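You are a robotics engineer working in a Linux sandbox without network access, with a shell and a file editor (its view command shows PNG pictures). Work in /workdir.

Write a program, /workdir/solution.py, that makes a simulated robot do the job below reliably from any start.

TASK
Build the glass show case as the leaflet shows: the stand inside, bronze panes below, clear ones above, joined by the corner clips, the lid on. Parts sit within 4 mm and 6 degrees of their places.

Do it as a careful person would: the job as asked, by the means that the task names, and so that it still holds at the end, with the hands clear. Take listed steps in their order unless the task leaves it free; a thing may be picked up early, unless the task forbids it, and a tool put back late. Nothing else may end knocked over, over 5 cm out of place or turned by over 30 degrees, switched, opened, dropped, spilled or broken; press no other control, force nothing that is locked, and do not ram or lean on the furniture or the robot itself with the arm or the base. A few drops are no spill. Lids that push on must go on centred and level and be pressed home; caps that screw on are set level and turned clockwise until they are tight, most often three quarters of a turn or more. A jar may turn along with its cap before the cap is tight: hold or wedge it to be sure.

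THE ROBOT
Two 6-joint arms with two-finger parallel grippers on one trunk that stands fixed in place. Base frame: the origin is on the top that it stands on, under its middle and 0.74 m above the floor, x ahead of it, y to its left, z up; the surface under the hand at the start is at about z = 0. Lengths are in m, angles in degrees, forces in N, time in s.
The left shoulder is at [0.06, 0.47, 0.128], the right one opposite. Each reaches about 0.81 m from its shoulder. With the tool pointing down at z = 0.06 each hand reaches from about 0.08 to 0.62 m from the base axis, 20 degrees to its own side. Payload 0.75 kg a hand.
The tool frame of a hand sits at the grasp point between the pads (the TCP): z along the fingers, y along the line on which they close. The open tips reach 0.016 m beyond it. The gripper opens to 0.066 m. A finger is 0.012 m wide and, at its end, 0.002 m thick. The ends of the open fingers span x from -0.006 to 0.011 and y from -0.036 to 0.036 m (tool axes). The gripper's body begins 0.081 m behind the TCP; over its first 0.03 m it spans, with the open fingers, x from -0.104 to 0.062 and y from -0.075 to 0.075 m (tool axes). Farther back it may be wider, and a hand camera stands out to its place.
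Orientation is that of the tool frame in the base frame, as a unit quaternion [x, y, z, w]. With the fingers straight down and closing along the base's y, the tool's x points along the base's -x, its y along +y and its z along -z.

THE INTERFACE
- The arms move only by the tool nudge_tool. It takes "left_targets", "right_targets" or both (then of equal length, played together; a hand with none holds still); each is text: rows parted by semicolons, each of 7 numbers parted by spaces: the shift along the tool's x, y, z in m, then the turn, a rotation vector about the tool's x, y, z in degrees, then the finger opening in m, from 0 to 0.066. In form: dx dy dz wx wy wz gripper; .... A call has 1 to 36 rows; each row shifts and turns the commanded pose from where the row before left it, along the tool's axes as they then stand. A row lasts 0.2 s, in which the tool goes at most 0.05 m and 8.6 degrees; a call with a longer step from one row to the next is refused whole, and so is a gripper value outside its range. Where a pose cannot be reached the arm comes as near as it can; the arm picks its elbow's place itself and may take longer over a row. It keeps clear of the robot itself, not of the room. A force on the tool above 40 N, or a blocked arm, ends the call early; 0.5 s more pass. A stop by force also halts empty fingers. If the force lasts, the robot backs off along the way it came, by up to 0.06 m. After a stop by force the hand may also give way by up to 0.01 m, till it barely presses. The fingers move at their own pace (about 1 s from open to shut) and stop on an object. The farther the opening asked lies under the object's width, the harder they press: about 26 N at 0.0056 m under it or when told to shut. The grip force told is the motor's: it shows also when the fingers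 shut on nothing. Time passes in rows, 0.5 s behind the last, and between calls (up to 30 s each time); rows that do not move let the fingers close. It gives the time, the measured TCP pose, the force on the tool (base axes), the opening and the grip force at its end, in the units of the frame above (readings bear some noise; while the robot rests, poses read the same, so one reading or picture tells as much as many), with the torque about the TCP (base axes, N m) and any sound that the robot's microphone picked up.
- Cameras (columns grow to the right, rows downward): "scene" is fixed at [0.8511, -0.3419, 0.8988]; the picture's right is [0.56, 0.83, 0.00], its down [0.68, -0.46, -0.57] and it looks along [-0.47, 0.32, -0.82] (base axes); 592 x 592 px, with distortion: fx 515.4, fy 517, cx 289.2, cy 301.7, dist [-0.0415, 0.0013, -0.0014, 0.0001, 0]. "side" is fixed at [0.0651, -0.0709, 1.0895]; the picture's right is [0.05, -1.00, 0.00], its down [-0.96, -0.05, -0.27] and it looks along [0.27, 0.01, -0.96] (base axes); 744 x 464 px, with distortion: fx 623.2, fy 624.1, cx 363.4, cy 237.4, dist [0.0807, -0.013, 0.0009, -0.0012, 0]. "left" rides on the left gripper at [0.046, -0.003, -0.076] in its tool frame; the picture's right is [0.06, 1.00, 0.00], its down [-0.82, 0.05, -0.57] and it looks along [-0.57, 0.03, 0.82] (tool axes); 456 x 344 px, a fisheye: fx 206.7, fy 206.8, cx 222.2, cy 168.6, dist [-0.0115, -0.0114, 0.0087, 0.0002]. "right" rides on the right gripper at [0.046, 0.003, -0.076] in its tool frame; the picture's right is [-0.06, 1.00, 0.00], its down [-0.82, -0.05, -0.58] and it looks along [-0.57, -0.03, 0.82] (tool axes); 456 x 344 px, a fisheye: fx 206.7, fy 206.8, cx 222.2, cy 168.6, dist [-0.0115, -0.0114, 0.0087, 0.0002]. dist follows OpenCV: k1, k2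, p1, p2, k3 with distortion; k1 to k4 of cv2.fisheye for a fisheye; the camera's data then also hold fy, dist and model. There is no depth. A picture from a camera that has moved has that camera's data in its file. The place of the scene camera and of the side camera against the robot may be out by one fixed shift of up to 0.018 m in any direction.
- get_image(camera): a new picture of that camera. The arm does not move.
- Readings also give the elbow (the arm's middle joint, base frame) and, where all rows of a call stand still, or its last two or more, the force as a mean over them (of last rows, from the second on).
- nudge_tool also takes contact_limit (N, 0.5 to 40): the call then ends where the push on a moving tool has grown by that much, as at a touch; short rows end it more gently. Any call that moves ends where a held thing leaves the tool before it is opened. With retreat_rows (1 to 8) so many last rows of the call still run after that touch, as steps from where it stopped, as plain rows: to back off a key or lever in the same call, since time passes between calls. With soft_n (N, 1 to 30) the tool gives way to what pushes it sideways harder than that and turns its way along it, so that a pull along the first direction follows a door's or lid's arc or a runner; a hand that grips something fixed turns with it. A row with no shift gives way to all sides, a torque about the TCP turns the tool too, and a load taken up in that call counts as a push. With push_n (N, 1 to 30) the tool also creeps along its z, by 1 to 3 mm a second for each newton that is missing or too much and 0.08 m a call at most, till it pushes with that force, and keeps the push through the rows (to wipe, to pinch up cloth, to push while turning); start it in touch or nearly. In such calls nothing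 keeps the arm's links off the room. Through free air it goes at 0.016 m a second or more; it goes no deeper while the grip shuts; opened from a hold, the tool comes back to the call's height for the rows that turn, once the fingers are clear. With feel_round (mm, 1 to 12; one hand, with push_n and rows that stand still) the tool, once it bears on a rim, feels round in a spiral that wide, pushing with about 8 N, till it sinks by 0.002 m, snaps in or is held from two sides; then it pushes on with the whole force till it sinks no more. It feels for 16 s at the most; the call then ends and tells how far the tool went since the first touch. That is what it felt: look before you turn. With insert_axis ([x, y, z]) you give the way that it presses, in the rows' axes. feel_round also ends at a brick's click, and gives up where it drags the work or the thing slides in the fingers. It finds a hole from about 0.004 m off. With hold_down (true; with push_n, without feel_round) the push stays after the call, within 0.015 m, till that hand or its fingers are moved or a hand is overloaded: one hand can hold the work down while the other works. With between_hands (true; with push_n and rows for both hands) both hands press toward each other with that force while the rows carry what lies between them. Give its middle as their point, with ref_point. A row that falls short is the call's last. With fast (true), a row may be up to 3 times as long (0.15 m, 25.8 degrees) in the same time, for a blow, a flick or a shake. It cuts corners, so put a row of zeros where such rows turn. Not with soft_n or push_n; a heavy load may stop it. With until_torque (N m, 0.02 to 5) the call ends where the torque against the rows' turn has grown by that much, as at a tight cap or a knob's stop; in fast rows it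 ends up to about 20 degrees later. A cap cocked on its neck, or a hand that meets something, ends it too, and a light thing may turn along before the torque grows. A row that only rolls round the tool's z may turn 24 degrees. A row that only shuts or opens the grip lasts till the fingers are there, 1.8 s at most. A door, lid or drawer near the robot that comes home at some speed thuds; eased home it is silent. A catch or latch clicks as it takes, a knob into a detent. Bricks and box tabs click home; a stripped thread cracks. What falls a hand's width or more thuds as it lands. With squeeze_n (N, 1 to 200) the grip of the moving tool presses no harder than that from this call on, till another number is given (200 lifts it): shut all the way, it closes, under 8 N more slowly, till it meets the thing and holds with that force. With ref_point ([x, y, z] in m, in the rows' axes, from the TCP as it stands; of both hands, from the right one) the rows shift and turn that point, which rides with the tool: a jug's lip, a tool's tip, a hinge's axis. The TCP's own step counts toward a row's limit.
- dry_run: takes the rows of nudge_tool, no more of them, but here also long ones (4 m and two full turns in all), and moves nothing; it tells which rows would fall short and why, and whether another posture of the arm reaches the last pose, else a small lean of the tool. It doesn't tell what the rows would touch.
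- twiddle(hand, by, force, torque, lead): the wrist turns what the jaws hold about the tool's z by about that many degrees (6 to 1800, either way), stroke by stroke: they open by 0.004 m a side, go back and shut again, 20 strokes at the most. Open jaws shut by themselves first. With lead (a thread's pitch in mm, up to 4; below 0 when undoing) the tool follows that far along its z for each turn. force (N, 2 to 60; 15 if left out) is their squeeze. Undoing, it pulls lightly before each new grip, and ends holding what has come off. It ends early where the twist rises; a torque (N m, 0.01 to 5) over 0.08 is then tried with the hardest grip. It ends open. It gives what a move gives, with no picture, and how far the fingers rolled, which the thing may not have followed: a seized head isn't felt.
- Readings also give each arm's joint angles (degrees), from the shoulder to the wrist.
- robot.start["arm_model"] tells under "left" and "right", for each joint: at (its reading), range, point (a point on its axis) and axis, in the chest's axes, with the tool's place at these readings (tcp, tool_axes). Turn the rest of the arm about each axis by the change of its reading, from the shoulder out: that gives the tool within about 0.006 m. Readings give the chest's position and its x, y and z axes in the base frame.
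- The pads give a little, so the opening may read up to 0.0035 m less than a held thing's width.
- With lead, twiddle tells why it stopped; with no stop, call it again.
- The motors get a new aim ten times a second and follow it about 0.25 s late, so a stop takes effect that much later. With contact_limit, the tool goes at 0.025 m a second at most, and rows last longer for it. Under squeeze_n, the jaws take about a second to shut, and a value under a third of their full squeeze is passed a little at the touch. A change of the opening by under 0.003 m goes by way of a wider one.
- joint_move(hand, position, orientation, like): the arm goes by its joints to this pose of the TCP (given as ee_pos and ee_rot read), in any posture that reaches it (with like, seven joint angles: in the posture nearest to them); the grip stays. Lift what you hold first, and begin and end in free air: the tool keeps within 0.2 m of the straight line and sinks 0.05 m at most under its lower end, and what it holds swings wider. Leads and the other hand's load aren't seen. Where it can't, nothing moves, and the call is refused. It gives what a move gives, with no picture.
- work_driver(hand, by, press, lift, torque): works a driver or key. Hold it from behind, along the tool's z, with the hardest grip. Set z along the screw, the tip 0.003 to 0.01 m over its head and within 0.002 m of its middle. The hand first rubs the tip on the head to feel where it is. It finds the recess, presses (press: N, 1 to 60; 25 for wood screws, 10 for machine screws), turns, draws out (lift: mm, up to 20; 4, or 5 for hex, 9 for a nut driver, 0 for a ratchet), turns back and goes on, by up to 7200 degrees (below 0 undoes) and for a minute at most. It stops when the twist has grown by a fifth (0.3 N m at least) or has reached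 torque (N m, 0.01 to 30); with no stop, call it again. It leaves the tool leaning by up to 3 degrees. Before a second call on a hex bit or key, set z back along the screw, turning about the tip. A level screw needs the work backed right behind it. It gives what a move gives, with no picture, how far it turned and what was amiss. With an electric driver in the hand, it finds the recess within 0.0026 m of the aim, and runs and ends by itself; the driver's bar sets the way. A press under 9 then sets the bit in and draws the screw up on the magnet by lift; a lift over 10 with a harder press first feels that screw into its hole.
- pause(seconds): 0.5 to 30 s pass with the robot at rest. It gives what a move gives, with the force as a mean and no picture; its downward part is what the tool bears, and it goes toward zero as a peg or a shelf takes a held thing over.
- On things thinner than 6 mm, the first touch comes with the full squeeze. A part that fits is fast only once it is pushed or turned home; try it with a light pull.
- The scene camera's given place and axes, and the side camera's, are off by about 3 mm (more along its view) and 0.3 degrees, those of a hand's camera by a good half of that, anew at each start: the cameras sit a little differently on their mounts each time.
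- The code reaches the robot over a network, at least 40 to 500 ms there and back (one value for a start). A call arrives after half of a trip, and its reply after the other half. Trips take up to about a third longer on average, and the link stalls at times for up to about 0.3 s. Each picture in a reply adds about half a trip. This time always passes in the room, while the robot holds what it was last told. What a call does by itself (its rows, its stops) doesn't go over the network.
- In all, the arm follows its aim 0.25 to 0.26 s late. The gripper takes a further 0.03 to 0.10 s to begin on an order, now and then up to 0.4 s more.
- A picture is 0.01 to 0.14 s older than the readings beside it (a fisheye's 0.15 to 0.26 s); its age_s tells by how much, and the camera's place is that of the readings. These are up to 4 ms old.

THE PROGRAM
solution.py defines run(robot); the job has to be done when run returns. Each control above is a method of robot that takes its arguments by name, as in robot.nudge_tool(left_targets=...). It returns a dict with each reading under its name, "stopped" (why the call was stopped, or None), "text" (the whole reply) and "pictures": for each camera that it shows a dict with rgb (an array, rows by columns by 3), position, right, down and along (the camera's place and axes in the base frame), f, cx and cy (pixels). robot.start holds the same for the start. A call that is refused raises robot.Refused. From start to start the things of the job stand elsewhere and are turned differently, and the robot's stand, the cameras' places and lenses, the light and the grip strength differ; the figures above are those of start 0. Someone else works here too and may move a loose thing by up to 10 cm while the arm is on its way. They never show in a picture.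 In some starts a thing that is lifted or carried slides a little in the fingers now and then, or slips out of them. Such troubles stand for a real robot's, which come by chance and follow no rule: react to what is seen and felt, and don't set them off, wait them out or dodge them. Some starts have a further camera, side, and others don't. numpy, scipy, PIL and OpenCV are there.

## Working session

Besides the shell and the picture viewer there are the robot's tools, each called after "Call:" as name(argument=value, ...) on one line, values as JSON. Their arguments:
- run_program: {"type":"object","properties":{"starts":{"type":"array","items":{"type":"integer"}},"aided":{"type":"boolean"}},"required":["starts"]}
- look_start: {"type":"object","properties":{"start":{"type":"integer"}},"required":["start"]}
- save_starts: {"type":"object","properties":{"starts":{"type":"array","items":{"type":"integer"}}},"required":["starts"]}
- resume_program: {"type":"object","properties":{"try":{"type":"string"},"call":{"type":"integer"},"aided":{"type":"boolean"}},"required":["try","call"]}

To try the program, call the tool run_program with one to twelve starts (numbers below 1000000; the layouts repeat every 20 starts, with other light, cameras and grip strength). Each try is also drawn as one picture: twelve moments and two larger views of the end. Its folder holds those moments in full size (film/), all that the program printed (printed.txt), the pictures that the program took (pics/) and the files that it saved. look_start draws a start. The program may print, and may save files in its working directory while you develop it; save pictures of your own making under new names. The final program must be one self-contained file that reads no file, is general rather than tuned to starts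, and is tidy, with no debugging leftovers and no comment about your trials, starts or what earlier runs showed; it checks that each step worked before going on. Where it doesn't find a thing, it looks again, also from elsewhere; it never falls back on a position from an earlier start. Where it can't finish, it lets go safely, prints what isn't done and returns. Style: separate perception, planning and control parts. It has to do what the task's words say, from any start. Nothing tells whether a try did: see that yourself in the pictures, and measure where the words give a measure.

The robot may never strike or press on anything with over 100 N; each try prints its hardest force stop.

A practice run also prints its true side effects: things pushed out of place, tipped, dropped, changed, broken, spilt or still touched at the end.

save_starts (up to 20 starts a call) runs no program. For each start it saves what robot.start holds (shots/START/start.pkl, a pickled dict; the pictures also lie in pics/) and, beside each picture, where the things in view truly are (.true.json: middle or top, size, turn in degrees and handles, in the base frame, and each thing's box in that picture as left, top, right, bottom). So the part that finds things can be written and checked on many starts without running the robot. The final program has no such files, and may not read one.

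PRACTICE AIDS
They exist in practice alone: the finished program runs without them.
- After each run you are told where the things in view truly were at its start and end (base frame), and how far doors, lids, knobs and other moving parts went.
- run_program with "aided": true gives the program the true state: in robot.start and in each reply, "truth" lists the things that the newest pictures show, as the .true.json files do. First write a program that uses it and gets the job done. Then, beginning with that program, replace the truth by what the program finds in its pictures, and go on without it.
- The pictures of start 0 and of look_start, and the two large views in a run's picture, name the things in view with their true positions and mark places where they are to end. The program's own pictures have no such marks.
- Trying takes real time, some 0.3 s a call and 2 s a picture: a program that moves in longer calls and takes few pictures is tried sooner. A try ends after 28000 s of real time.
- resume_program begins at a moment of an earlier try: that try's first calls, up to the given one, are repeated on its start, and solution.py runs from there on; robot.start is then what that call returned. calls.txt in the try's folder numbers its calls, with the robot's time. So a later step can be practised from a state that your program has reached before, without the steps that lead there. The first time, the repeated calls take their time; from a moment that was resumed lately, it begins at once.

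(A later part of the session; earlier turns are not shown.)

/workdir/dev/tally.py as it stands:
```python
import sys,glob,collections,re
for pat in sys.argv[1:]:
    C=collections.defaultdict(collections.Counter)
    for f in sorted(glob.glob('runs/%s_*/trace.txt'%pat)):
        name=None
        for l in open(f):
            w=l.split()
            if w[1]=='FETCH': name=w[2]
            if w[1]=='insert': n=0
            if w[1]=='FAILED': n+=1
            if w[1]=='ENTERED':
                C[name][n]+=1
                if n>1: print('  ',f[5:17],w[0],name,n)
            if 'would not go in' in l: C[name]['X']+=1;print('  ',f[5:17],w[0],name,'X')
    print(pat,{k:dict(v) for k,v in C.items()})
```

Call:
run_program(starts=[414,362,340,352,460,461,462,465,466,468,469,470], aided=true)

```text
start 414: the program ran to its end; ended at 1350 s after 517 calls; force stops 0; side effects: none; picture: runs/025_start414/film.png
truly, at the start (base frame, m): display stand middle [0.465, 0.348, 0.049], turned -154.0 degrees; case lid middle [0.347, -0.443, 0.037], turned 176.0 degrees; bronze pane middle [0.31, 0.125, 0.07], turned -90.0 degrees; clear pane middle [0.31, -0.225, 0.07], turned -90.0 degrees; corner clip middle [0.355, 0.322, 0.031], turned 176.0 degrees; bronze pane middle [0.352, 0.125, 0.07], turned -90.0 degrees; clear pane middle [0.352, -0.225, 0.07], turned -90.0 degrees; corner clip middle [0.293, 0.271, 0.031], turned -34.0 degrees; bronze pane middle [0.394, 0.125, 0.07], turned -90.0 degrees; clear pane middle [0.394, -0.225, 0.07], turned -90.0 degrees; corner clip middle [0.396, 0.372, 0.031], turned -137.0 degrees; bronze pane middle [0.436, 0.125, 0.07], turned -90.0 degrees; clear pane middle [0.436, -0.225, 0.07], turned -90.0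 degrees; corner clip middle [0.408, 0.243, 0.031], turned 157.0 degrees; case plinth middle [0.305, -0.05, 0.029], turned -90.0 degrees; show case job board middle [0.335, -0.05, 0.016], turned -90.0 degrees
truly, at the end (base frame, m): display stand middle [0.305, -0.049, 0.061], turned 176.0 degrees; case lid middle [0.304, -0.05, 0.26], turned -1.0 degrees; bronze pane middle [0.305, -0.111, 0.082], turned -180.0 degrees; clear pane middle [0.243, -0.05, 0.193], turned -90.0 degrees; corner clip middle [0.358, 0.003, 0.137], turned 0.0 degrees; bronze pane middle [0.244, -0.049, 0.082], turned -90.0 degrees; clear pane middle [0.304, -0.112, 0.193], turned -180.0 degrees; corner clip middle [0.252, 0.003, 0.137], turned 90.0 degrees; bronze pane middle [0.304, 0.011, 0.082], turned 0.0 degrees; clear pane middle [0.366, -0.051, 0.193], turned -90.0 degrees; corner clip middle [0.358, -0.104, 0.137], turned -90.0 degrees; bronze pane middle [0.366, -0.049, 0.082], turned -90.0 degrees; clear pane middle [0.305, 0.011, 0.193], turned 180.0 degrees; corner clip middle [0.252, -0.104, 0.137], turned -180.0 degrees; show case leaflet middle [0.61, -0.38, 0.133], turned -90.0 degrees; case plinth middle [0.305, -0.05, 0.029], turned -90.0 degrees
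116   slide 15.0
Setback: the bronze pane lay badly in the fingers.
316   slide 10.0
Setback: the clear pane lay badly in the fingers.
Setback: the right arm: stopped in row 7 (right hand): the held thing left the tool; the commanded pose is now the measured one.
The show case is built.
calls 517 real 2614 in calls 1441

start 362: the program ran to its end; ended at 1756 s after 691 calls; force stops 0; side effects: none; picture: runs/025_start362/film.png
truly, at the start (base frame, m): display stand middle [0.499, 0.326, 0.049], turned -139.0 degrees; case lid middle [0.325, -0.379, 0.037], turned 57.0 degrees; bronze pane middle [0.31, 0.175, 0.07], turned -90.0 degrees; clear pane middle [0.31, -0.175, 0.07], turned -90.0 degrees; corner clip middle [0.309, 0.406, 0.031], turned 150.0 degrees; bronze pane middle [0.352, 0.175, 0.07], turned -90.0 degrees; clear pane middle [0.352, -0.175, 0.07], turned -90.0 degrees; corner clip middle [0.29, 0.303, 0.031], turned 177.0 degrees; bronze pane middle [0.394, 0.175, 0.07], turned -90.0 degrees; clear pane middle [0.394, -0.175, 0.07], turned -90.0 degrees; corner clip middle [0.393, 0.444, 0.008], turned 158.0 degrees; bronze pane middle [0.436, 0.175, 0.07], turned -90.0 degrees; clear pane middle [0.436, -0.175, 0.07], turned -90.0 degrees; corner clip middle [0.403, 0.357, 0.031], turned -133.0 degrees; case plinth middle [0.305, 0.0, 0.029], turned -90.0 degrees; show case job board middle [0.335, 0.0, 0.016], turned -90.0 degrees
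truly, at the end (base frame, m): display stand middle [0.306, 0.0, 0.061], turned -145.0 degrees; case lid middle [0.305, -0.001, 0.26], turned -1.0 degrees; bronze pane middle [0.306, 0.061, 0.082], turned 0.0 degrees; clear pane middle [0.368, 0.0, 0.193], turned -90.0 degrees; corner clip middle [0.252, -0.053, 0.137], turned -180.0 degrees; bronze pane middle [0.244, 0.0, 0.082], turned 90.0 degrees; clear pane middle [0.244, 0.0, 0.193], turned -90.0 degrees; corner clip middle [0.252, 0.053, 0.137], turned 90.0 degrees; bronze pane middle [0.368, 0.0, 0.082], turned 90.0 degrees; clear pane middle [0.306, 0.061, 0.193], turned 0.0 degrees; corner clip middle [0.36, -0.052, 0.137], turned -90.0 degrees; bronze pane middle [0.306, -0.061, 0.082], turned 0.0 degrees; clear pane middle [0.304, -0.062, 0.193], turned -180.0 degrees; corner clip middle [0.36, 0.053, 0.137], turned 0.0 degrees; show case leaflet middle [0.61, -0.33, 0.133], turned -90.0 degrees
Setback: the left arm: stopped in row 8 (left hand): the held thing left the tool; the commanded pose is now the measured one.
The show case is built.
calls 691 real 3005 in calls 1731

start 340: the program ran to its end; ended at 1490 s after 654 calls; force stops 0; side effects: none; picture: runs/025_start340/film.png
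truly, at the start (base frame, m): display stand middle [0.545, 0.352, 0.019], turned 83.0 degrees; case lid middle [0.364, -0.406, 0.037], turned -104.0 degrees; bronze pane middle [0.31, 0.175, 0.07], turned -90.0 degrees; clear pane middle [0.31, -0.175, 0.07], turned -90.0 degrees; corner clip middle [0.347, 0.368, 0.031], turned 16.0 degrees; bronze pane middle [0.352, 0.175, 0.07], turned -90.0 degrees; clear pane middle [0.352, -0.175, 0.07], turned -90.0 degrees; corner clip middle [0.307, 0.288, 0.031], turned 73.0 degrees; bronze pane middle [0.394, 0.175, 0.07], turned -90.0 degrees; clear pane middle [0.394, -0.175, 0.07], turned -90.0 degrees; corner clip middle [0.425, 0.382, 0.031], turned 103.0 degrees; bronze pane middle [0.436, 0.175, 0.07], turned -90.0 degrees; clear pane middle [0.436, -0.175, 0.07], turned -90.0 degrees; corner clip middle [0.389, 0.309, 0.031], turned -12.0 degrees; case plinth middle [0.305, 0.0, 0.029], turned -90.0 degrees; show case job board middle [0.335, 0.0, 0.016], turned -90.0 degrees
truly, at the end (base frame, m): display stand middle [0.305, 0.001, 0.061], turned 145.0 degrees; case lid middle [0.304, 0.0, 0.26], turned -180.0 degrees; bronze pane middle [0.305, -0.061, 0.082], turned 0.0 degrees; clear pane middle [0.366, -0.001, 0.193], turned -90.0 degrees; corner clip middle [0.252, -0.053, 0.137], turned 180.0 degrees; bronze pane middle [0.366, 0.001, 0.082], turned -90.0 degrees; clear pane middle [0.244, 0.001, 0.193], turned -90.0 degrees; corner clip middle [0.358, 0.053, 0.137], turned 1.0 degrees; bronze pane middle [0.244, 0.001, 0.082], turned 90.0 degrees; clear pane middle [0.304, 0.062, 0.193], turned 0.0 degrees; corner clip middle [0.358, -0.053, 0.137], turned -90.0 degrees; bronze pane middle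 [0.305, 0.061, 0.082], turned 0.0 degrees; clear pane middle [0.305, -0.061, 0.193], turned -180.0 degrees; corner clip middle [0.252, 0.053, 0.137], turned 90.0 degrees; show case leaflet middle [0.61, -0.33, 0.133], turned -90.0 degrees
Setback: the stand would not go in.
184   slide 5.0
Setback: the clear pane slipped out of the right hand.
571   slide 5.0
The show case is built.
calls 654 real 2897 in calls 1720

start 352: the program ran to its end; ended at 1379 s after 572 calls; force stops 0; side effects: none; picture: runs/025_start352/film.png
truly, at the start (base frame, m): display stand middle [0.535, 0.374, 0.034], turned -126.0 degrees; case lid middle [0.382, -0.412, 0.037], turned 113.0 degrees; bronze pane middle [0.31, 0.175, 0.07], turned -90.0 degrees; clear pane middle [0.31, -0.175, 0.07], turned -90.0 degrees; corner clip middle [0.315, 0.399, 0.031], turned 103.0 degrees; bronze pane middle [0.352, 0.175, 0.07], turned -90.0 degrees; clear pane middle [0.352, -0.175, 0.07], turned -90.0 degrees; corner clip middle [0.291, 0.3, 0.031], turned 137.0 degrees; bronze pane middle [0.394, 0.175, 0.07], turned -90.0 degrees; clear pane middle [0.394, -0.175, 0.07], turned -90.0 degrees; corner clip middle [0.364, 0.414, 0.031], turned 15.0 degrees; bronze pane middle [0.436, 0.175, 0.07], turned -90.0 degrees; clear pane middle [0.436, -0.175, 0.07], turned -90.0 degrees; corner clip middle [0.385, 0.295, 0.031], turned -180.0 degrees; case plinth middle [0.305, 0.0, 0.029], turned -90.0 degrees; show case job board middle [0.335, 0.0, 0.016], turned -90.0 degrees
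truly, at the end (base frame, m): display stand middle [0.304, 0.0, 0.061], turned -66.0 degrees; case lid middle [0.305, 0.001, 0.26], turned 89.0 degrees; bronze pane middle [0.305, -0.061, 0.082], turned 0.0 degrees; clear pane middle [0.305, 0.062, 0.193], turned 0.0 degrees; corner clip middle [0.358, -0.052, 0.137], turned -90.0 degrees; bronze pane middle [0.366, 0.001, 0.082], turned -90.0 degrees; clear pane middle [0.244, 0.001, 0.193], turned -90.0 degrees; corner clip middle [0.358, 0.053, 0.137], turned 0.0 degrees; bronze pane middle [0.305, 0.061, 0.082], turned 0.0 degrees; clear pane middle [0.304, -0.06, 0.193], turned 180.0 degrees; corner clip middle [0.252, -0.052, 0.137], turned 180.0 degrees; bronze pane middle [0.244, 0.001, 0.082], turned 90.0 degrees; clear pane middle [0.366, 0.001, 0.193], turned -90.0 degrees; corner clip middle [0.252, 0.053, 0.137], turned 90.0 degrees; show case leaflet middle [0.61, -0.33, 0.133], turned -90.0 degrees
53   slide 5.0
Setback: the left arm: stopped in row 31 (left hand): the arm was blocked; the commanded pose is now the measured one.
Setback: the clear pane has slid in the fingers.
Setback: there is no free way for the right arm.
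The show case is built.
calls 572 real 2747 in calls 1575

start 460: the program ran to its end; ended at 1549 s after 620 calls; force stops 0; side effects: none; picture: runs/025_start460/film.png
truly, at the start (base frame, m): display stand middle [0.546, 0.351, 0.019], turned 83.0 degrees; case lid middle [0.364, -0.406, 0.037], turned -104.0 degrees; bronze pane middle [0.31, 0.175, 0.07], turned -90.0 degrees; clear pane middle [0.31, -0.175, 0.07], turned -90.0 degrees; corner clip middle [0.347, 0.368, 0.031], turned 16.0 degrees; bronze pane middle [0.352, 0.175, 0.07], turned -90.0 degrees; clear pane middle [0.352, -0.175, 0.07], turned -90.0 degrees; corner clip middle [0.307, 0.288, 0.031], turned 73.0 degrees; bronze pane middle [0.394, 0.175, 0.07], turned -90.0 degrees; clear pane middle [0.394, -0.175, 0.07], turned -90.0 degrees; corner clip middle [0.425, 0.382, 0.031], turned 103.0 degrees; bronze pane middle [0.436, 0.175, 0.07], turned -90.0 degrees; clear pane middle [0.436, -0.175, 0.07], turned -90.0 degrees; corner clip middle [0.389, 0.308, 0.031], turned -12.0 degrees; case plinth middle [0.305, 0.0, 0.029], turned -90.0 degrees; show case job board middle [0.335, 0.0, 0.016], turned -90.0 degrees
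truly, at the end (base frame, m): display stand middle [0.305, -0.001, 0.061], turned 68.0 degrees; case lid middle [0.305, -0.001, 0.26], turned 180.0 degrees; bronze pane middle [0.305, -0.062, 0.082], turned 0.0 degrees; clear pane middle [0.366, -0.002, 0.193], turned -90.0 degrees; corner clip middle [0.358, -0.054, 0.137], turned -90.0 degrees; bronze pane middle [0.366, 0.0, 0.082], turned -90.0 degrees; clear pane middle [0.244, -0.002, 0.193], turned -90.0 degrees; corner clip middle [0.357, 0.052, 0.137], turned 0.0 degrees; bronze pane middle [0.244, -0.001, 0.082], turned 90.0 degrees; clear pane middle [0.305, 0.061, 0.193], turned 0.0 degrees; corner clip middle [0.252, 0.052, 0.137], turned 90.0 degrees; bronze pane middle [0.305, 0.061, 0.082], turned -180.0 degrees; clear pane middle [0.304, -0.062, 0.193], turned -180.0 degrees; corner clip middle [0.252, -0.054, 0.137], turned -180.0 degrees; show case leaflet middle [0.61, -0.33, 0.133], turned -90.0 degrees
Setback: the stand would not go in.
146   slide 5.0
The show case is built.
calls 620 real 2859 in calls 1694

start 461: the program ran to its end; ended at 1282 s after 517 calls; force stops 0; side effects: none; picture: runs/025_start461/film.png
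truly, at the start (base frame, m): display stand middle [0.382, 0.41, 0.019], turned -172.0 degrees; case lid middle [0.307, -0.423, 0.037], turned -4.0 degrees; bronze pane middle [0.26, 0.125, 0.07], turned -90.0 degrees; clear pane middle [0.26, -0.225, 0.07], turned -90.0 degrees; corner clip middle [0.182, 0.337, 0.031], turned 101.0 degrees; bronze pane middle [0.302, 0.125, 0.07], turned -90.0 degrees; clear pane middle [0.302, -0.225, 0.07], turned -90.0 degrees; corner clip middle [0.229, 0.251, 0.031], turned -44.0 degrees; bronze pane middle [0.344, 0.125, 0.07], turned -90.0 degrees; clear pane middle [0.344, -0.225, 0.07], turned -90.0 degrees; corner clip middle [0.339, 0.406, 0.014], turned 151.0 degrees; bronze pane middle [0.386, 0.125, 0.07], turned -90.0 degrees; clear pane middle [0.386, -0.225, 0.07], turned -90.0 degrees; corner clip middle [0.335, 0.245, 0.031], turned 180.0 degrees; case plinth middle [0.255, -0.05, 0.029], turned -90.0 degrees; show case job board middle [0.285, -0.05, 0.016], turned -90.0 degrees
truly, at the end (base frame, m): display stand middle [0.255, -0.05, 0.061], turned 90.0 degrees; case lid middle [0.255, -0.049, 0.26], turned -180.0 degrees; bronze pane middle [0.255, -0.111, 0.082], turned -180.0 degrees; clear pane middle [0.317, -0.047, 0.193], turned -90.0 degrees; corner clip middle [0.203, 0.005, 0.137], turned 90.0 degrees; bronze pane middle [0.317, -0.049, 0.082], turned -90.0 degrees; clear pane middle [0.256, 0.013, 0.193], turned -180.0 degrees; corner clip middle [0.309, 0.005, 0.137], turned 0.0 degrees; bronze pane middle [0.255, 0.013, 0.082], turned -180.0 degrees; clear pane middle [0.194, -0.049, 0.193], turned 90.0 degrees; corner clip middle [0.309, -0.102, 0.137], turned -90.0 degrees; bronze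 pane middle [0.194, -0.049, 0.082], turned -90.0 degrees; clear pane middle [0.256, -0.111, 0.193], turned 0.0 degrees; show case leaflet middle [0.56, -0.38, 0.133], turned -90.0 degrees; case plinth middle [0.255, -0.049, 0.029], turned -90.0 degrees
Setback: the clip lay badly in the fingers.
The show case is built.
calls 517 real 2550 in calls 1444

start 462: the program ran to its end; ended at 1877 s after 810 calls; force stops 0; side effects: none; picture: runs/025_start462/film.png
truly, at the start (base frame, m): display stand middle [0.499, 0.326, 0.049], turned -139.0 degrees; case lid middle [0.325, -0.379, 0.037], turned 57.0 degrees; bronze pane middle [0.31, 0.175, 0.07], turned -90.0 degrees; clear pane middle [0.31, -0.175, 0.07], turned -90.0 degrees; corner clip middle [0.309, 0.406, 0.031], turned 150.0 degrees; bronze pane middle [0.352, 0.175, 0.07], turned -90.0 degrees; clear pane middle [0.352, -0.175, 0.07], turned -90.0 degrees; corner clip middle [0.29, 0.303, 0.031], turned 177.0 degrees; bronze pane middle [0.394, 0.175, 0.07], turned -90.0 degrees; clear pane middle [0.394, -0.175, 0.07], turned -90.0 degrees; corner clip middle [0.393, 0.444, 0.008], turned 158.0 degrees; bronze pane middle [0.436, 0.175, 0.07], turned -90.0 degrees; clear pane middle [0.436, -0.175, 0.07], turned -90.0 degrees; corner clip middle [0.404, 0.357, 0.031], turned -133.0 degrees; case plinth middle [0.305, 0.0, 0.029], turned -90.0 degrees; show case job board middle [0.335, 0.0, 0.016], turned -90.0 degrees
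truly, at the end (base frame, m): display stand middle [0.305, -0.001, 0.061], turned -169.0 degrees; case lid middle [0.304, 0.001, 0.26], turned -1.0 degrees; bronze pane middle [0.306, 0.062, 0.082], turned 0.0 degrees; clear pane middle [0.366, 0.0, 0.193], turned -90.0 degrees; corner clip middle [0.253, -0.053, 0.137], turned -90.0 degrees; bronze pane middle [0.367, 0.0, 0.082], turned -90.0 degrees; clear pane middle [0.244, 0.001, 0.193], turned -90.0 degrees; corner clip middle [0.358, 0.054, 0.137], turned 0.0 degrees; bronze pane middle [0.306, -0.061, 0.082], turned -180.0 degrees; clear pane middle [0.306, 0.062, 0.193], turned 0.0 degrees; corner clip middle [0.358, -0.053, 0.137], turned -90.0 degrees; bronze pane middle [0.244, 0.0, 0.082], turned 90.0 degrees; clear pane middle [0.306, -0.061, 0.193], turned 180.0 degrees; corner clip middle [0.253, 0.054, 0.137], turned 90.0 degrees; show case leaflet middle [0.61, -0.33, 0.133], turned -90.0 degrees
65   slide 5.0
Setback: there is no free way for the left arm.
97   slide 10.0
Setback: the bronze pane lay badly in the fingers.
116   slide 25.0
Setback: the bronze pane lay badly in the fingers.
136   slide 10.0
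Setback: the bronze pane lay badly in the fingers.
Setback: the bronze pane would not go in.
Setback: there is no free way for the left arm.
Setback: there is no free way for the left arm.
278   slide 10.0
304   slide 20.0
Setback: the left arm: stopped in row 4 (left hand): the held thing left the tool; the commanded pose is now the measured one.
Setback: the clip has slid in the fingers.
Setback: the clip would not go in.
Setback: the clip is not where it was.
The show case is built.
calls 810 real 3510 in calls 1829

start 465: the program ran to its end; ended at 1236 s after 493 calls; force stops 0; side effects: none; picture: runs/025_start465/film.png
truly, at the start (base frame, m): display stand middle [0.463, 0.333, 0.049], turned 15.0 degrees; case lid middle [0.327, -0.413, 0.037], turned 145.0 degrees; bronze pane middle [0.31, 0.125, 0.07], turned -90.0 degrees; clear pane middle [0.31, -0.225, 0.07], turned -90.0 degrees; corner clip middle [0.242, 0.296, 0.031], turned -111.0 degrees; bronze pane middle [0.352, 0.125, 0.07], turned -90.0 degrees; clear pane middle [0.352, -0.225, 0.07], turned -90.0 degrees; corner clip middle [0.223, 0.229, 0.031], turned -81.0 degrees; bronze pane middle [0.394, 0.125, 0.07], turned -90.0 degrees; clear pane middle [0.394, -0.225, 0.07], turned -90.0 degrees; corner clip middle [0.329, 0.372, 0.031], turned -167.0 degrees; bronze pane middle [0.436, 0.125, 0.07], turned -90.0 degrees; clear pane middle [0.436, -0.225, 0.07], turned -90.0 degrees; corner clip middle [0.376, 0.266, 0.031], turned 75.0 degrees; case plinth middle [0.305, -0.05, 0.029], turned -90.0 degrees; show case job board middle [0.335, -0.05, 0.016], turned -90.0 degrees
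truly, at the end (base frame, m): display stand middle [0.305, -0.05, 0.061], turned -15.0 degrees; case lid middle [0.305, -0.048, 0.26], turned 0.0 degrees; bronze pane middle [0.305, -0.11, 0.082], turned -180.0 degrees; clear pane middle [0.304, 0.013, 0.193], turned -180.0 degrees; corner clip middle [0.252, 0.005, 0.137], turned 90.0 degrees; bronze pane middle [0.366, -0.049, 0.082], turned -90.0 degrees; clear pane middle [0.367, -0.048, 0.193], turned -90.0 degrees; corner clip middle [0.252, -0.102, 0.137], turned -179.0 degrees; bronze pane middle [0.305, 0.013, 0.082], turned 0.0 degrees; clear pane middle [0.305, -0.11, 0.193], turned 0.0 degrees; corner clip middle [0.358, -0.102, 0.137], turned -90.0 degrees; bronze pane middle [0.244, -0.049, 0.082], turned -90.0 degrees; clear pane middle [0.244, -0.048, 0.193], turned -90.0 degrees; corner clip middle [0.358, 0.005, 0.137], turned 0.0 degrees; show case leaflet middle [0.61, -0.38, 0.133], turned -90.0 degrees; case plinth middle [0.305, -0.049, 0.029], turned -90.0 degrees
The show case is built.
calls 493 real 2535 in calls 1468

start 466: the program ran to its end; ended at 1424 s after 591 calls; force stops 0; side effects: none; picture: runs/025_start466/film.png
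truly, at the start (base frame, m): display stand middle [0.43, 0.455, 0.019], turned 178.0 degrees; case lid middle [0.335, -0.414, 0.037], turned -177.0 degrees; bronze pane middle [0.31, 0.175, 0.07], turned -90.0 degrees; clear pane middle [0.31, -0.175, 0.07], turned -90.0 degrees; corner clip middle [0.262, 0.402, 0.031], turned -24.0 degrees; bronze pane middle [0.352, 0.175, 0.07], turned -90.0 degrees; clear pane middle [0.352, -0.175, 0.07], turned -90.0 degrees; corner clip middle [0.267, 0.344, 0.031], turned -167.0 degrees; bronze pane middle [0.394, 0.175, 0.07], turned -90.0 degrees; clear pane middle [0.394, -0.175, 0.07], turned -90.0 degrees; corner clip middle [0.333, 0.419, 0.031], turned -50.0 degrees; bronze pane middle [0.436, 0.175, 0.07], turned -90.0 degrees; clear pane middle [0.436, -0.175, 0.07], turned -90.0 degrees; corner clip middle [0.334, 0.331, 0.031], turned -52.0 degrees; case plinth middle [0.305, 0.0, 0.029], turned -90.0 degrees; show case job board middle [0.335, 0.0, 0.016], turned -90.0 degrees
truly, at the end (base frame, m): display stand middle [0.305, 0.0, 0.061], turned 81.0 degrees; case lid middle [0.304, 0.002, 0.26], turned -91.0 degrees; bronze pane middle [0.366, 0.001, 0.082], turned -90.0 degrees; clear pane middle [0.306, 0.062, 0.193], turned 0.0 degrees; corner clip middle [0.251, -0.052, 0.137], turned 180.0 degrees; bronze pane middle [0.243, 0.001, 0.082], turned 90.0 degrees; clear pane middle [0.366, 0.0, 0.193], turned -90.0 degrees; corner clip middle [0.251, 0.053, 0.137], turned 90.0 degrees; bronze pane middle [0.305, 0.062, 0.082], turned 0.0 degrees; clear pane middle [0.243, 0.0, 0.193], turned -90.0 degrees; corner clip middle [0.358, -0.053, 0.137], turned -90.0 degrees; bronze pane middle [0.305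, -0.061, 0.082], turned 0.0 degrees; clear pane middle [0.305, -0.06, 0.193], turned 180.0 degrees; corner clip middle [0.358, 0.053, 0.137], turned 0.0 degrees; show case leaflet middle [0.61, -0.33, 0.133], turned -90.0 degrees
447   slide 15.0
Setback: the clear pane lay badly in the fingers.
Setback: the lid slipped out of the right hand.
The show case is built.
calls 591 real 2853 in calls 1598

start 468: the program ran to its end; ended at 1317 s after 583 calls; force stops 0; side effects: none; picture: runs/025_start468/film.png
truly, at the start (base frame, m): display stand middle [0.445, 0.239, 0.049], turned -21.0 degrees; case lid middle [0.342, -0.467, 0.037], turned -144.0 degrees; bronze pane middle [0.26, 0.125, 0.07], turned -90.0 degrees; clear pane middle [0.26, -0.225, 0.07], turned -90.0 degrees; corner clip middle [0.223, 0.323, 0.031], turned 51.0 degrees; bronze pane middle [0.302, 0.125, 0.07], turned -90.0 degrees; clear pane middle [0.302, -0.225, 0.07], turned -90.0 degrees; corner clip middle [0.266, 0.254, 0.031], turned 100.0 degrees; bronze pane middle [0.344, 0.125, 0.07], turned -90.0 degrees; clear pane middle [0.344, -0.225, 0.07], turned -90.0 degrees; corner clip middle [0.294, 0.412, 0.008], turned -169.0 degrees; bronze pane middle [0.386, 0.125, 0.07], turned -90.0 degrees; clear pane middle [0.386, -0.225, 0.07], turned -90.0 degrees; corner clip middle [0.345, 0.289, 0.031], turned -28.0 degrees; show case leaflet middle [0.56, -0.38, 0.133], turned -90.0 degrees; case plinth middle [0.255, -0.05, 0.029], turned -90.0 degrees
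truly, at the end (base frame, m): display stand middle [0.255, -0.05, 0.061], turned 9.0 degrees; case lid middle [0.254, -0.05, 0.26], turned -90.0 degrees; bronze pane middle [0.255, -0.111, 0.082], turned -180.0 degrees; clear pane middle [0.316, -0.05, 0.193], turned -90.0 degrees; corner clip middle [0.308, 0.003, 0.137], turned 0.0 degrees; bronze pane middle [0.316, -0.05, 0.082], turned -90.0 degrees; clear pane middle [0.255, 0.011, 0.193], turned -180.0 degrees; corner clip middle [0.202, -0.103, 0.137], turned -180.0 degrees; bronze pane middle [0.255, 0.011, 0.082], turned -180.0 degrees; clear pane middle [0.255, -0.111, 0.193], turned 0.0 degrees; corner clip middle [0.308, -0.103, 0.137], turned -90.0 degrees; bronze pane middle [0.194, -0.05, 0.082], turned -90.0 degrees; clear pane middle [0.193, -0.052, 0.193], turned -90.0 degrees; corner clip middle [0.203, 0.002, 0.137], turned 90.0 degrees; show case leaflet middle [0.56, -0.38, 0.133], turned -90.0 degrees; case plinth middle [0.255, -0.05, 0.029], turned -90.0 degrees
The show case is built.
calls 583 real 2629 in calls 1430

start 469: the program ran to its end; ended at 1118 s after 465 calls; force stops 0; side effects: none; picture: runs/025_start469/film.png
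truly, at the start (base frame, m): display stand middle [0.387, 0.254, 0.049], turned 132.0 degrees; case lid middle [0.298, -0.485, 0.034], turned 1.0 degrees; bronze pane middle [0.26, 0.125, 0.07], turned -90.0 degrees; clear pane middle [0.26, -0.225, 0.07], turned -90.0 degrees; corner clip middle [0.243, 0.396, 0.016], turned 174.0 degrees; bronze pane middle [0.302, 0.125, 0.07], turned -90.0 degrees; clear pane middle [0.302, -0.225, 0.07], turned -90.0 degrees; corner clip middle [0.196, 0.269, 0.031], turned 113.0 degrees; bronze pane middle [0.344, 0.125, 0.07], turned -90.0 degrees; clear pane middle [0.344, -0.225, 0.07], turned -90.0 degrees; corner clip middle [0.303, 0.39, 0.016], turned -145.0 degrees; bronze pane middle [0.386, 0.125, 0.07], turned -90.0 degrees; clear pane middle [0.386, -0.225, 0.07], turned -90.0 degrees; corner clip middle [0.316, 0.264, 0.031], turned -144.0 degrees; case plinth middle [0.255, -0.05, 0.029], turned -90.0 degrees; show case job board middle [0.285, -0.05, 0.016], turned -90.0 degrees
truly, at the end (base frame, m): display stand middle [0.255, -0.05, 0.061], turned 131.0 degrees; case lid middle [0.253, -0.049, 0.26], turned 180.0 degrees; bronze pane middle [0.255, -0.111, 0.082], turned 180.0 degrees; clear pane middle [0.255, 0.012, 0.193], turned -180.0 degrees; corner clip middle [0.203, -0.102, 0.137], turned 180.0 degrees; bronze pane middle [0.316, -0.049, 0.082], turned -90.0 degrees; clear pane middle [0.315, -0.049, 0.193], turned -90.0 degrees; corner clip middle [0.203, 0.003, 0.137], turned 90.0 degrees; bronze pane middle [0.255, 0.012, 0.082], turned -180.0 degrees; clear pane middle [0.193, -0.049, 0.193], turned 90.0 degrees; corner clip middle [0.308, -0.102, 0.137], turned -90.0 degrees; bronze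 pane middle [0.194, -0.05, 0.082], turned -90.0 degrees; clear pane middle [0.255, -0.111, 0.193], turned -180.0 degrees; corner clip middle [0.307, 0.003, 0.137], turned 0.0 degrees; show case leaflet middle [0.56, -0.38, 0.133], turned -90.0 degrees; case plinth middle [0.255, -0.05, 0.029], turned -90.0 degrees
Setback: the fingers missed the clip.
The show case is built.
calls 465 real 2320 in calls 1297

start 470: the program ran to its end; ended at 1304 s after 568 calls; force stops 0; side effects: none; picture: runs/025_start470/film.png
truly, at the start (base frame, m): display stand middle [0.404, 0.319, 0.049], turned 61.0 degrees; case lid middle [0.31, -0.426, 0.037], turned 129.0 degrees; bronze pane middle [0.26, 0.125, 0.07], turned -90.0 degrees; clear pane middle [0.26, -0.225, 0.07], turned -90.0 degrees; corner clip middle [0.206, 0.407, 0.014], turned 24.0 degrees; bronze pane middle [0.302, 0.125, 0.07], turned -90.0 degrees; clear pane middle [0.302, -0.225, 0.07], turned -90.0 degrees; corner clip middle [0.243, 0.293, 0.031], turned 100.0 degrees; bronze pane middle [0.344, 0.125, 0.07], turned -90.0 degrees; clear pane middle [0.344, -0.225, 0.07], turned -90.0 degrees; corner clip middle [0.375, 0.403, 0.016], turned 120.0 degrees; bronze pane middle [0.386, 0.125, 0.07], turned -90.0 degrees; clear pane middle [0.386, -0.225, 0.07], turned -90.0 degrees; corner clip middle [0.324, 0.269, 0.031], turned 102.0 degrees; case plinth middle [0.255, -0.05, 0.029], turned -90.0 degrees; show case job board middle [0.285, -0.05, 0.016], turned -90.0 degrees
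truly, at the end (base frame, m): display stand middle [0.255, -0.05, 0.061], turned 31.0 degrees; case lid middle [0.256, -0.051, 0.26], turned 90.0 degrees; bronze pane middle [0.255, -0.112, 0.082], turned 180.0 degrees; clear pane middle [0.257, 0.011, 0.193], turned 180.0 degrees; corner clip middle [0.308, -0.104, 0.137], turned 0.0 degrees; bronze pane middle [0.194, -0.05, 0.082], turned 90.0 degrees; clear pane middle [0.195, -0.049, 0.193], turned 90.0 degrees; corner clip middle [0.309, 0.003, 0.137], turned -1.0 degrees; bronze pane middle [0.255, 0.011, 0.082], turned 0.0 degrees; clear pane middle [0.255, -0.112, 0.193], turned 180.0 degrees; corner clip middle [0.203, 0.004, 0.137], turned 90.0 degrees; bronze pane middle [0.317, -0.05, 0.082], turned -90.0 degrees; clear pane middle [0.317, -0.049, 0.193], turned -90.0 degrees; corner clip middle [0.203, -0.103, 0.137], turned 180.0 degrees; show case leaflet middle [0.56, -0.38, 0.133], turned -90.0 degrees; case plinth middle [0.255, -0.05, 0.029], turned -90.0 degrees
181   slide 10.0
Setback: the bronze pane lay badly in the fingers.
Setback: the clip is not where it was.
The show case is built.
calls 568 real 2569 in calls 1500
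```

```bash
cd /workdir; (timeout 550 python3 dev/slides.py "025_*" 2>&1 | head -70); python3 dev/tally.py 025
```

```text
340 250 l bronze pane moved [ 0.  1. -5.] w 4.3 after 12s moved l 9 -0.1
340 585 l clear pane moved [ 4.  2. -5.] w 4.2 after 20s 
340 590 l clear pane moved [-1. -0. -7.] w 4.2 after 36s moved l 6 0.2
340 435 r clear pane moved [ -1.  -0. -34.] w 0.0 after 4s 
340 462 r clear pane moved [-0. -0. -5.] w 4.1 after 36s lined 0.2 -0.5 0.1
362 93 l display stand moved [ 111.   48. -162.] w 0.0 after 18s 
362 280 l bronze pane moved [ 0.  1. -5.] w 4.0 after 21s 
414 115 l bronze pane moved [ -0.   1. -15.] w 4.6 after 2s moved l 4 0.2
414 315 r clear pane moved [-0. -3. -5.] w 5.0 after 2s moved r 4 0.0
414 365 r clear pane moved [ 0.  0. -6.] w 4.4 after 12s moved r 22 0.2
414 470 r case lid moved [  0.   0. -34.] w 0.0 after 3s 
462 303 l bronze pane moved [  1.  -2. -21.] w 4.4 after 2s moved l 4 0.1
462 305 l bronze pane moved [ -2.   1. -10.] w 0.0 after 4s 
462 791 r case lid moved [ 0.  1. -8.] w 24.2 after 13s moved r 21 -0.1
466 446 r clear pane moved [  1.  -2. -12.] w 4.0 after 4s moved r 2 -0.1
466 553 r case lid moved [ -2.   1. -35.] w 0.2 after 2s 
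468 193 l bronze pane moved [-0.  1. -6.] w 4.7 after 21s 
   025_start340 97 stand X
   025_start340 172 stand 2
   025_start352 125 bronze 2
   025_start352 175 bronze 2
   025_start352 323 clip 3
   025_start362 163 stand 2
   025_start362 390 clip 5
   025_start460 100 stand X
   025_start460 318 bronze 5
   025_start460 382 clip 3
   025_start460 417 clip 2
   025_start461 215 clip 2
   025_start462 229 bronze X
   025_start462 418 bronze 3
   025_start462 555 clip X
   025_start465 214 clip 2
   025_start465 314 clip 2
   025_start466 307 clip 5
   025_start468 340 clip 2
   025_start470 170 bronze 2
025 {'stand': {'X': 2, 2: 2, 0: 9, 1: 1}, 'bronze': {0: 42, 2: 3, 5: 1, 1: 3, 'X': 1, 3: 1}, 'clip': {0: 32, 1: 7, 3: 2, 5: 2, 2: 5, 'X': 1}, 'clear': {0: 47, 1: 2}, 'lid': {0: 11, 1: 1}}
```

```bash
cd /workdir; grep -v "judged\|meas \|lined\|stroked" runs/025_start462/trace.txt | awk '$1>=55 && $1<=330' | grep -v "moved" | cut -c1-170
```

```text
55    hold 0.2 -0.0 -2.1 -1.3 -0.6 -0.1
55   survey keys -0.6 -0.5 -1.7 | -0.6 -0.5 -1.9 | -0.6 -0.5 -1.6 | -0.7 -0.5 -1.4 rot -1.0 0.5 -0.0 seat 0.0 0.0 0.0 0.0 0.0 0.0 w 42.7
55   ENTERED
55 true_up
55 let_go
59 CHECKED stand -0.8 -0.0 -1.9 -0.5 0.8 -0.0
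59 FETCH bronze pane left from 5.0 175.0 15.0 rest - lean 30 t 544
65   slide 5.0
67   slide 0.0
67 DELIVER left to -0.0 -61.0 27.3 final cost 0.7 lean 30
67 insert
69 TROUBLE there is no free way for the left arm
69 recover
69 DELIVER left to 0.0 61.0 27.3 final cost 0.2 lean 30
69 insert
72   watcher at 44.7 -113.0 176.3
74    hold 0.9 0.4 -0.1 -0.0 -0.4 -0.1
74   survey keys -2.9 2.4 58.6 | -3.1 2.5 51.0 rot 0.1 4.0 0.0 seat 0.0 0.0 0.0 0.0 0.0 0.0 w 4.4
80    hold 1.2 0.5 -0.9 0.6 -0.7 0.4
80   survey keys -1.6 -0.2 30.4 | -1.8 0.0 23.4 rot -0.7 3.7 0.1 seat 0.0 0.0 0.0 0.0 0.0 0.0 w 4.4
86    hold 1.4 0.7 -0.8 0.1 -0.7 -0.4
86   survey keys -0.6 1.9 0.7 | -0.6 2.4 0.2 rot 0.9 0.3 0.2 seat 0.0 0.0 0.0 0.0 0.0 0.0 w 4.4
86   ENTERED
86 true_up
86 let_go
90 CHECKED bronze pane 0.1 -0.3 -0.1 -0.1 -0.0 0.1
90 FETCH bronze pane left from 47.0 175.0 15.0 rest - lean 30 t 993
97   slide 10.0
100 let_go
102 TROUBLE the bronze pane lay badly in the fingers
102 recover
102 search
110 FETCH bronze pane left from 89.0 175.0 15.0 rest - lean 30 t 1121
116   slide 25.0
116 let_go
118 TROUBLE the bronze pane lay badly in the fingers
118 recover
118 search
126 FETCH bronze pane left from 47.1 176.0 15.1 rest - lean 30 t 1226
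134   slide 0.0
136   slide 10.0
141 let_go
143 TROUBLE the bronze pane lay badly in the fingers
143 recover
143 search
151 FETCH bronze pane left from 88.7 178.9 14.7 rest - lean 30 t 1347
158   slide 0.0
160   slide 0.0
160 DELIVER left to -0.0 -61.0 27.3 final cost 1.2 lean 30
160 insert
162   watcher at 62.1 -140.8 215.6
164    hold -2.0 0.3 -2.0 -0.3 0.3 0.2
164   survey keys -3.2 0.4 49.5 | -3.4 0.3 43.5 rot -0.7 3.2 -0.1 seat 0.0 0.0 0.0 0.0 0.0 0.0 w 4.4
170    hold -2.1 0.2 -2.3 -0.2 0.1 0.2
170   survey keys -2.6 1.9 38.7 | -2.8 2.5 30.7 rot 0.3 4.2 0.3 seat 0.0 0.0 0.0 0.0 0.0 0.0 w 4.4
176    hold -2.2 0.3 -2.4 -0.2 0.2 0.1
176   survey keys -2.4 1.8 40.3 | -2.6 1.9 32.7 rot 0.7 4.0 0.1 seat 0.0 0.0 0.0 0.0 0.0 0.0 w 4.4
181    hold -2.4 0.2 -2.3 -0.3 0.4 0.2
181   survey keys -2.7 1.3 33.2 | -3.0 1.3 25.8 rot 0.3 3.9 0.0 seat 0.0 0.0 0.0 0.0 0.0 0.0 w 4.4
183   FAILED
186    hold -2.4 0.2 -2.1 -0.4 0.6 0.4
186   survey keys 3.7 -0.6 25.8 | 3.4 -1.0 34.0 rot -0.1 -4.3 -0.2 seat 0.0 0.0 0.0 0.0 0.0 0.0 w 4.4
191    hold -2.3 0.2 -2.2 -0.3 0.5 0.2
191   survey keys 3.0 0.8 22.9 | 2.7 1.1 30.3 rot 0.3 -3.9 0.1 seat 0.0 0.0 0.0 0.0 0.0 0.0 w 4.4
193   FAILED
195   watcher at -88.2 -209.1 126.2
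197    hold -1.9 0.2 -2.5 -0.2 -0.0 0.1
197   survey keys -1.3 1.4 33.4 | -1.6 1.0 25.3 rot 0.3 4.3 -0.2 seat 0.0 0.0 0.0 0.0 0.0 0.0 w 4.4
203    hold -1.7 0.1 -2.7 -0.2 -0.0 0.2
203   survey keys -2.5 1.8 33.0 | -2.8 1.9 25.2 rot 0.1 4.1 0.0 seat 0.0 0.0 0.0 0.0 0.0 0.0 w 4.4
208   FAILED
211    hold -2.5 0.2 -2.3 -0.5 0.7 0.3
211   survey keys 2.6 -2.9 21.9 | 2.2 -2.6 30.9 rot -0.4 -4.7 0.2 seat 0.0 0.0 0.0 0.0 0.0 0.0 w 4.4
214   FAILED
216   watcher at 105.9 -261.3 144.7
218    hold -1.9 0.1 -1.8 0.1 0.7 0.1
218   survey keys -1.2 1.1 32.2 | -1.5 0.8 24.9 rot 1.0 3.8 -0.2 seat 0.0 0.0 0.0 0.0 0.0 0.0 w 4.4
221   FAILED
224    hold -1.7 0.3 -1.8 -0.3 1.0 0.1
224   survey keys 3.4 -1.9 21.6 | 3.1 -2.2 29.8 rot -0.6 -4.4 -0.2 seat 0.0 0.0 0.0 0.0 0.0 0.0 w 4.4
228   FAILED
229 TROUBLE the bronze pane would not go in
229 recover
229 DELIVER left to 5.0 175.0 15.0 regrip cost 0.3 lean 31
229 insert
231   watcher at -142.6 -56.7 213.2
233    hold -1.8 -0.2 -1.8 -0.1 1.6 -0.1
233   survey keys 0.7 2.2 48.7 | 0.5 3.1 42.5 rot 0.3 3.2 0.5 seat 0.0 0.0 0.0 0.0 0.0 0.0 w 4.4
237    hold -1.9 -0.1 -1.5 -0.3 2.0 -0.1
237   survey keys -3.3 -1.0 28.3 | -3.6 -0.7 20.4 rot -0.2 4.2 0.1 seat 0.0 0.0 0.0 0.0 0.0 0.0 w 4.4
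242    hold -2.4 -0.2 -1.9 -0.1 2.1 0.1
242   survey keys -0.1 0.7 0.4 | -0.1 0.4 0.1 rot 0.1 0.1 -0.2 seat 0.0 0.0 0.0 0.0 0.0 0.0 w 4.4
242   ENTERED
242 true_up
242 let_go
244 FETCH bronze pane left from 131.0 175.0 15.0 rest - lean 30 t 1700
250   slide 0.0
252   slide 0.0
252 DELIVER left to -0.0 -61.0 27.3 final cost 0.7 lean 30
252 insert
253 TROUBLE there is no free way for the left arm
253 recover
253 DELIVER left to -0.0 -61.0 27.3 final cost 0.5 lean 30
253 insert
253 TROUBLE there is no free way for the left arm
253 recover
253 DELIVER left to 131.0 175.0 15.0 regrip cost 0.2 lean 30
253 insert
255   watcher at -174.9 -69.4 264.3
257    hold 0.7 -0.2 -0.6 -0.1 -1.1 -0.0
257   survey keys 0.0 2.8 51.2 | -0.2 2.8 44.8 rot 0.4 3.3 -0.0 seat 0.0 0.0 0.0 0.0 0.0 0.0 w 4.5
261    hold 0.7 -0.3 -1.0 -0.0 -0.9 -0.0
261   survey keys -3.0 -1.7 29.5 | -3.3 -1.8 21.4 rot -0.2 4.3 -0.0 seat 0.0 0.0 0.0 0.0 0.0 0.0 w 4.5
268    hold 0.9 -0.3 -0.6 -0.1 -1.7 -0.1
268   survey keys -0.3 -0.8 0.7 | -0.3 -0.7 1.4 rot -0.1 -0.3 0.1 seat 0.0 0.0 0.0 0.0 0.0 0.0 w 4.5
268   ENTERED
268 true_up
268 let_go
270 FETCH bronze pane left from 4.4 174.9 15.3 rest - lean 30 t 2141
278   slide 10.0
280   slide 0.0
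280 DELIVER left to -0.0 -61.0 27.3 final cost 1.2 lean 30
280 insert
282   watcher at 61.5 -140.9 216.2
284    hold 2.1 -0.0 0.3 -0.2 -0.4 -0.1
284   survey keys -1.0 -1.6 61.3 | -1.3 -1.5 52.9 rot -0.3 4.4 0.1 seat 0.0 0.0 0.0 0.0 0.0 0.0 w 4.5
288    hold 2.0 -0.0 -0.1 -0.1 -0.3 -0.1
288   survey keys -2.8 -1.3 31.6 | -3.1 -1.3 24.3 rot -0.2 3.8 -0.0 seat 0.0 0.0 0.0 0.0 0.0 0.0 w 4.5
293    hold 1.8 0.0 0.1 0.0 -0.1 -0.2
293   survey keys 0.0 -0.9 -0.1 | 0.0 -0.5 -0.0 rot 0.0 -0.0 0.2 seat 0.0 0.0 0.0 0.0 0.0 0.0 w 4.5
293   ENTERED
293 true_up
293 let_go
297 CHECKED bronze pane -0.0 -0.6 -0.2 -0.4 -0.0 0.1
297 FETCH bronze pane left from 131.8 174.7 16.1 rest - lean 15 t 2262
304   slide 20.0
307 TROUBLE the left arm: stopped in row 4 (left hand): the held thing left the tool; the commanded pose is now the measured one
307 recover
308 search
316 FETCH bronze pane left from 47.0 170.4 15.4 rest - lean 15 t 2307
322   slide 0.0
324   slide 0.0
324 DELIVER left to 61.0 -0.0 27.3 final cost 0.6 lean 15
324 insert
327   watcher at -195.9 2.1 173.1
329    hold 0.4 0.3 -1.2 0.1 -0.2 -0.3
329   survey keys -4.3 -1.3 51.4 | -4.6 -0.3 43.7 rot -0.1 4.0 0.6 seat 0.0 0.0 0.0 0.0 0.0 0.0 w 4.6
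```

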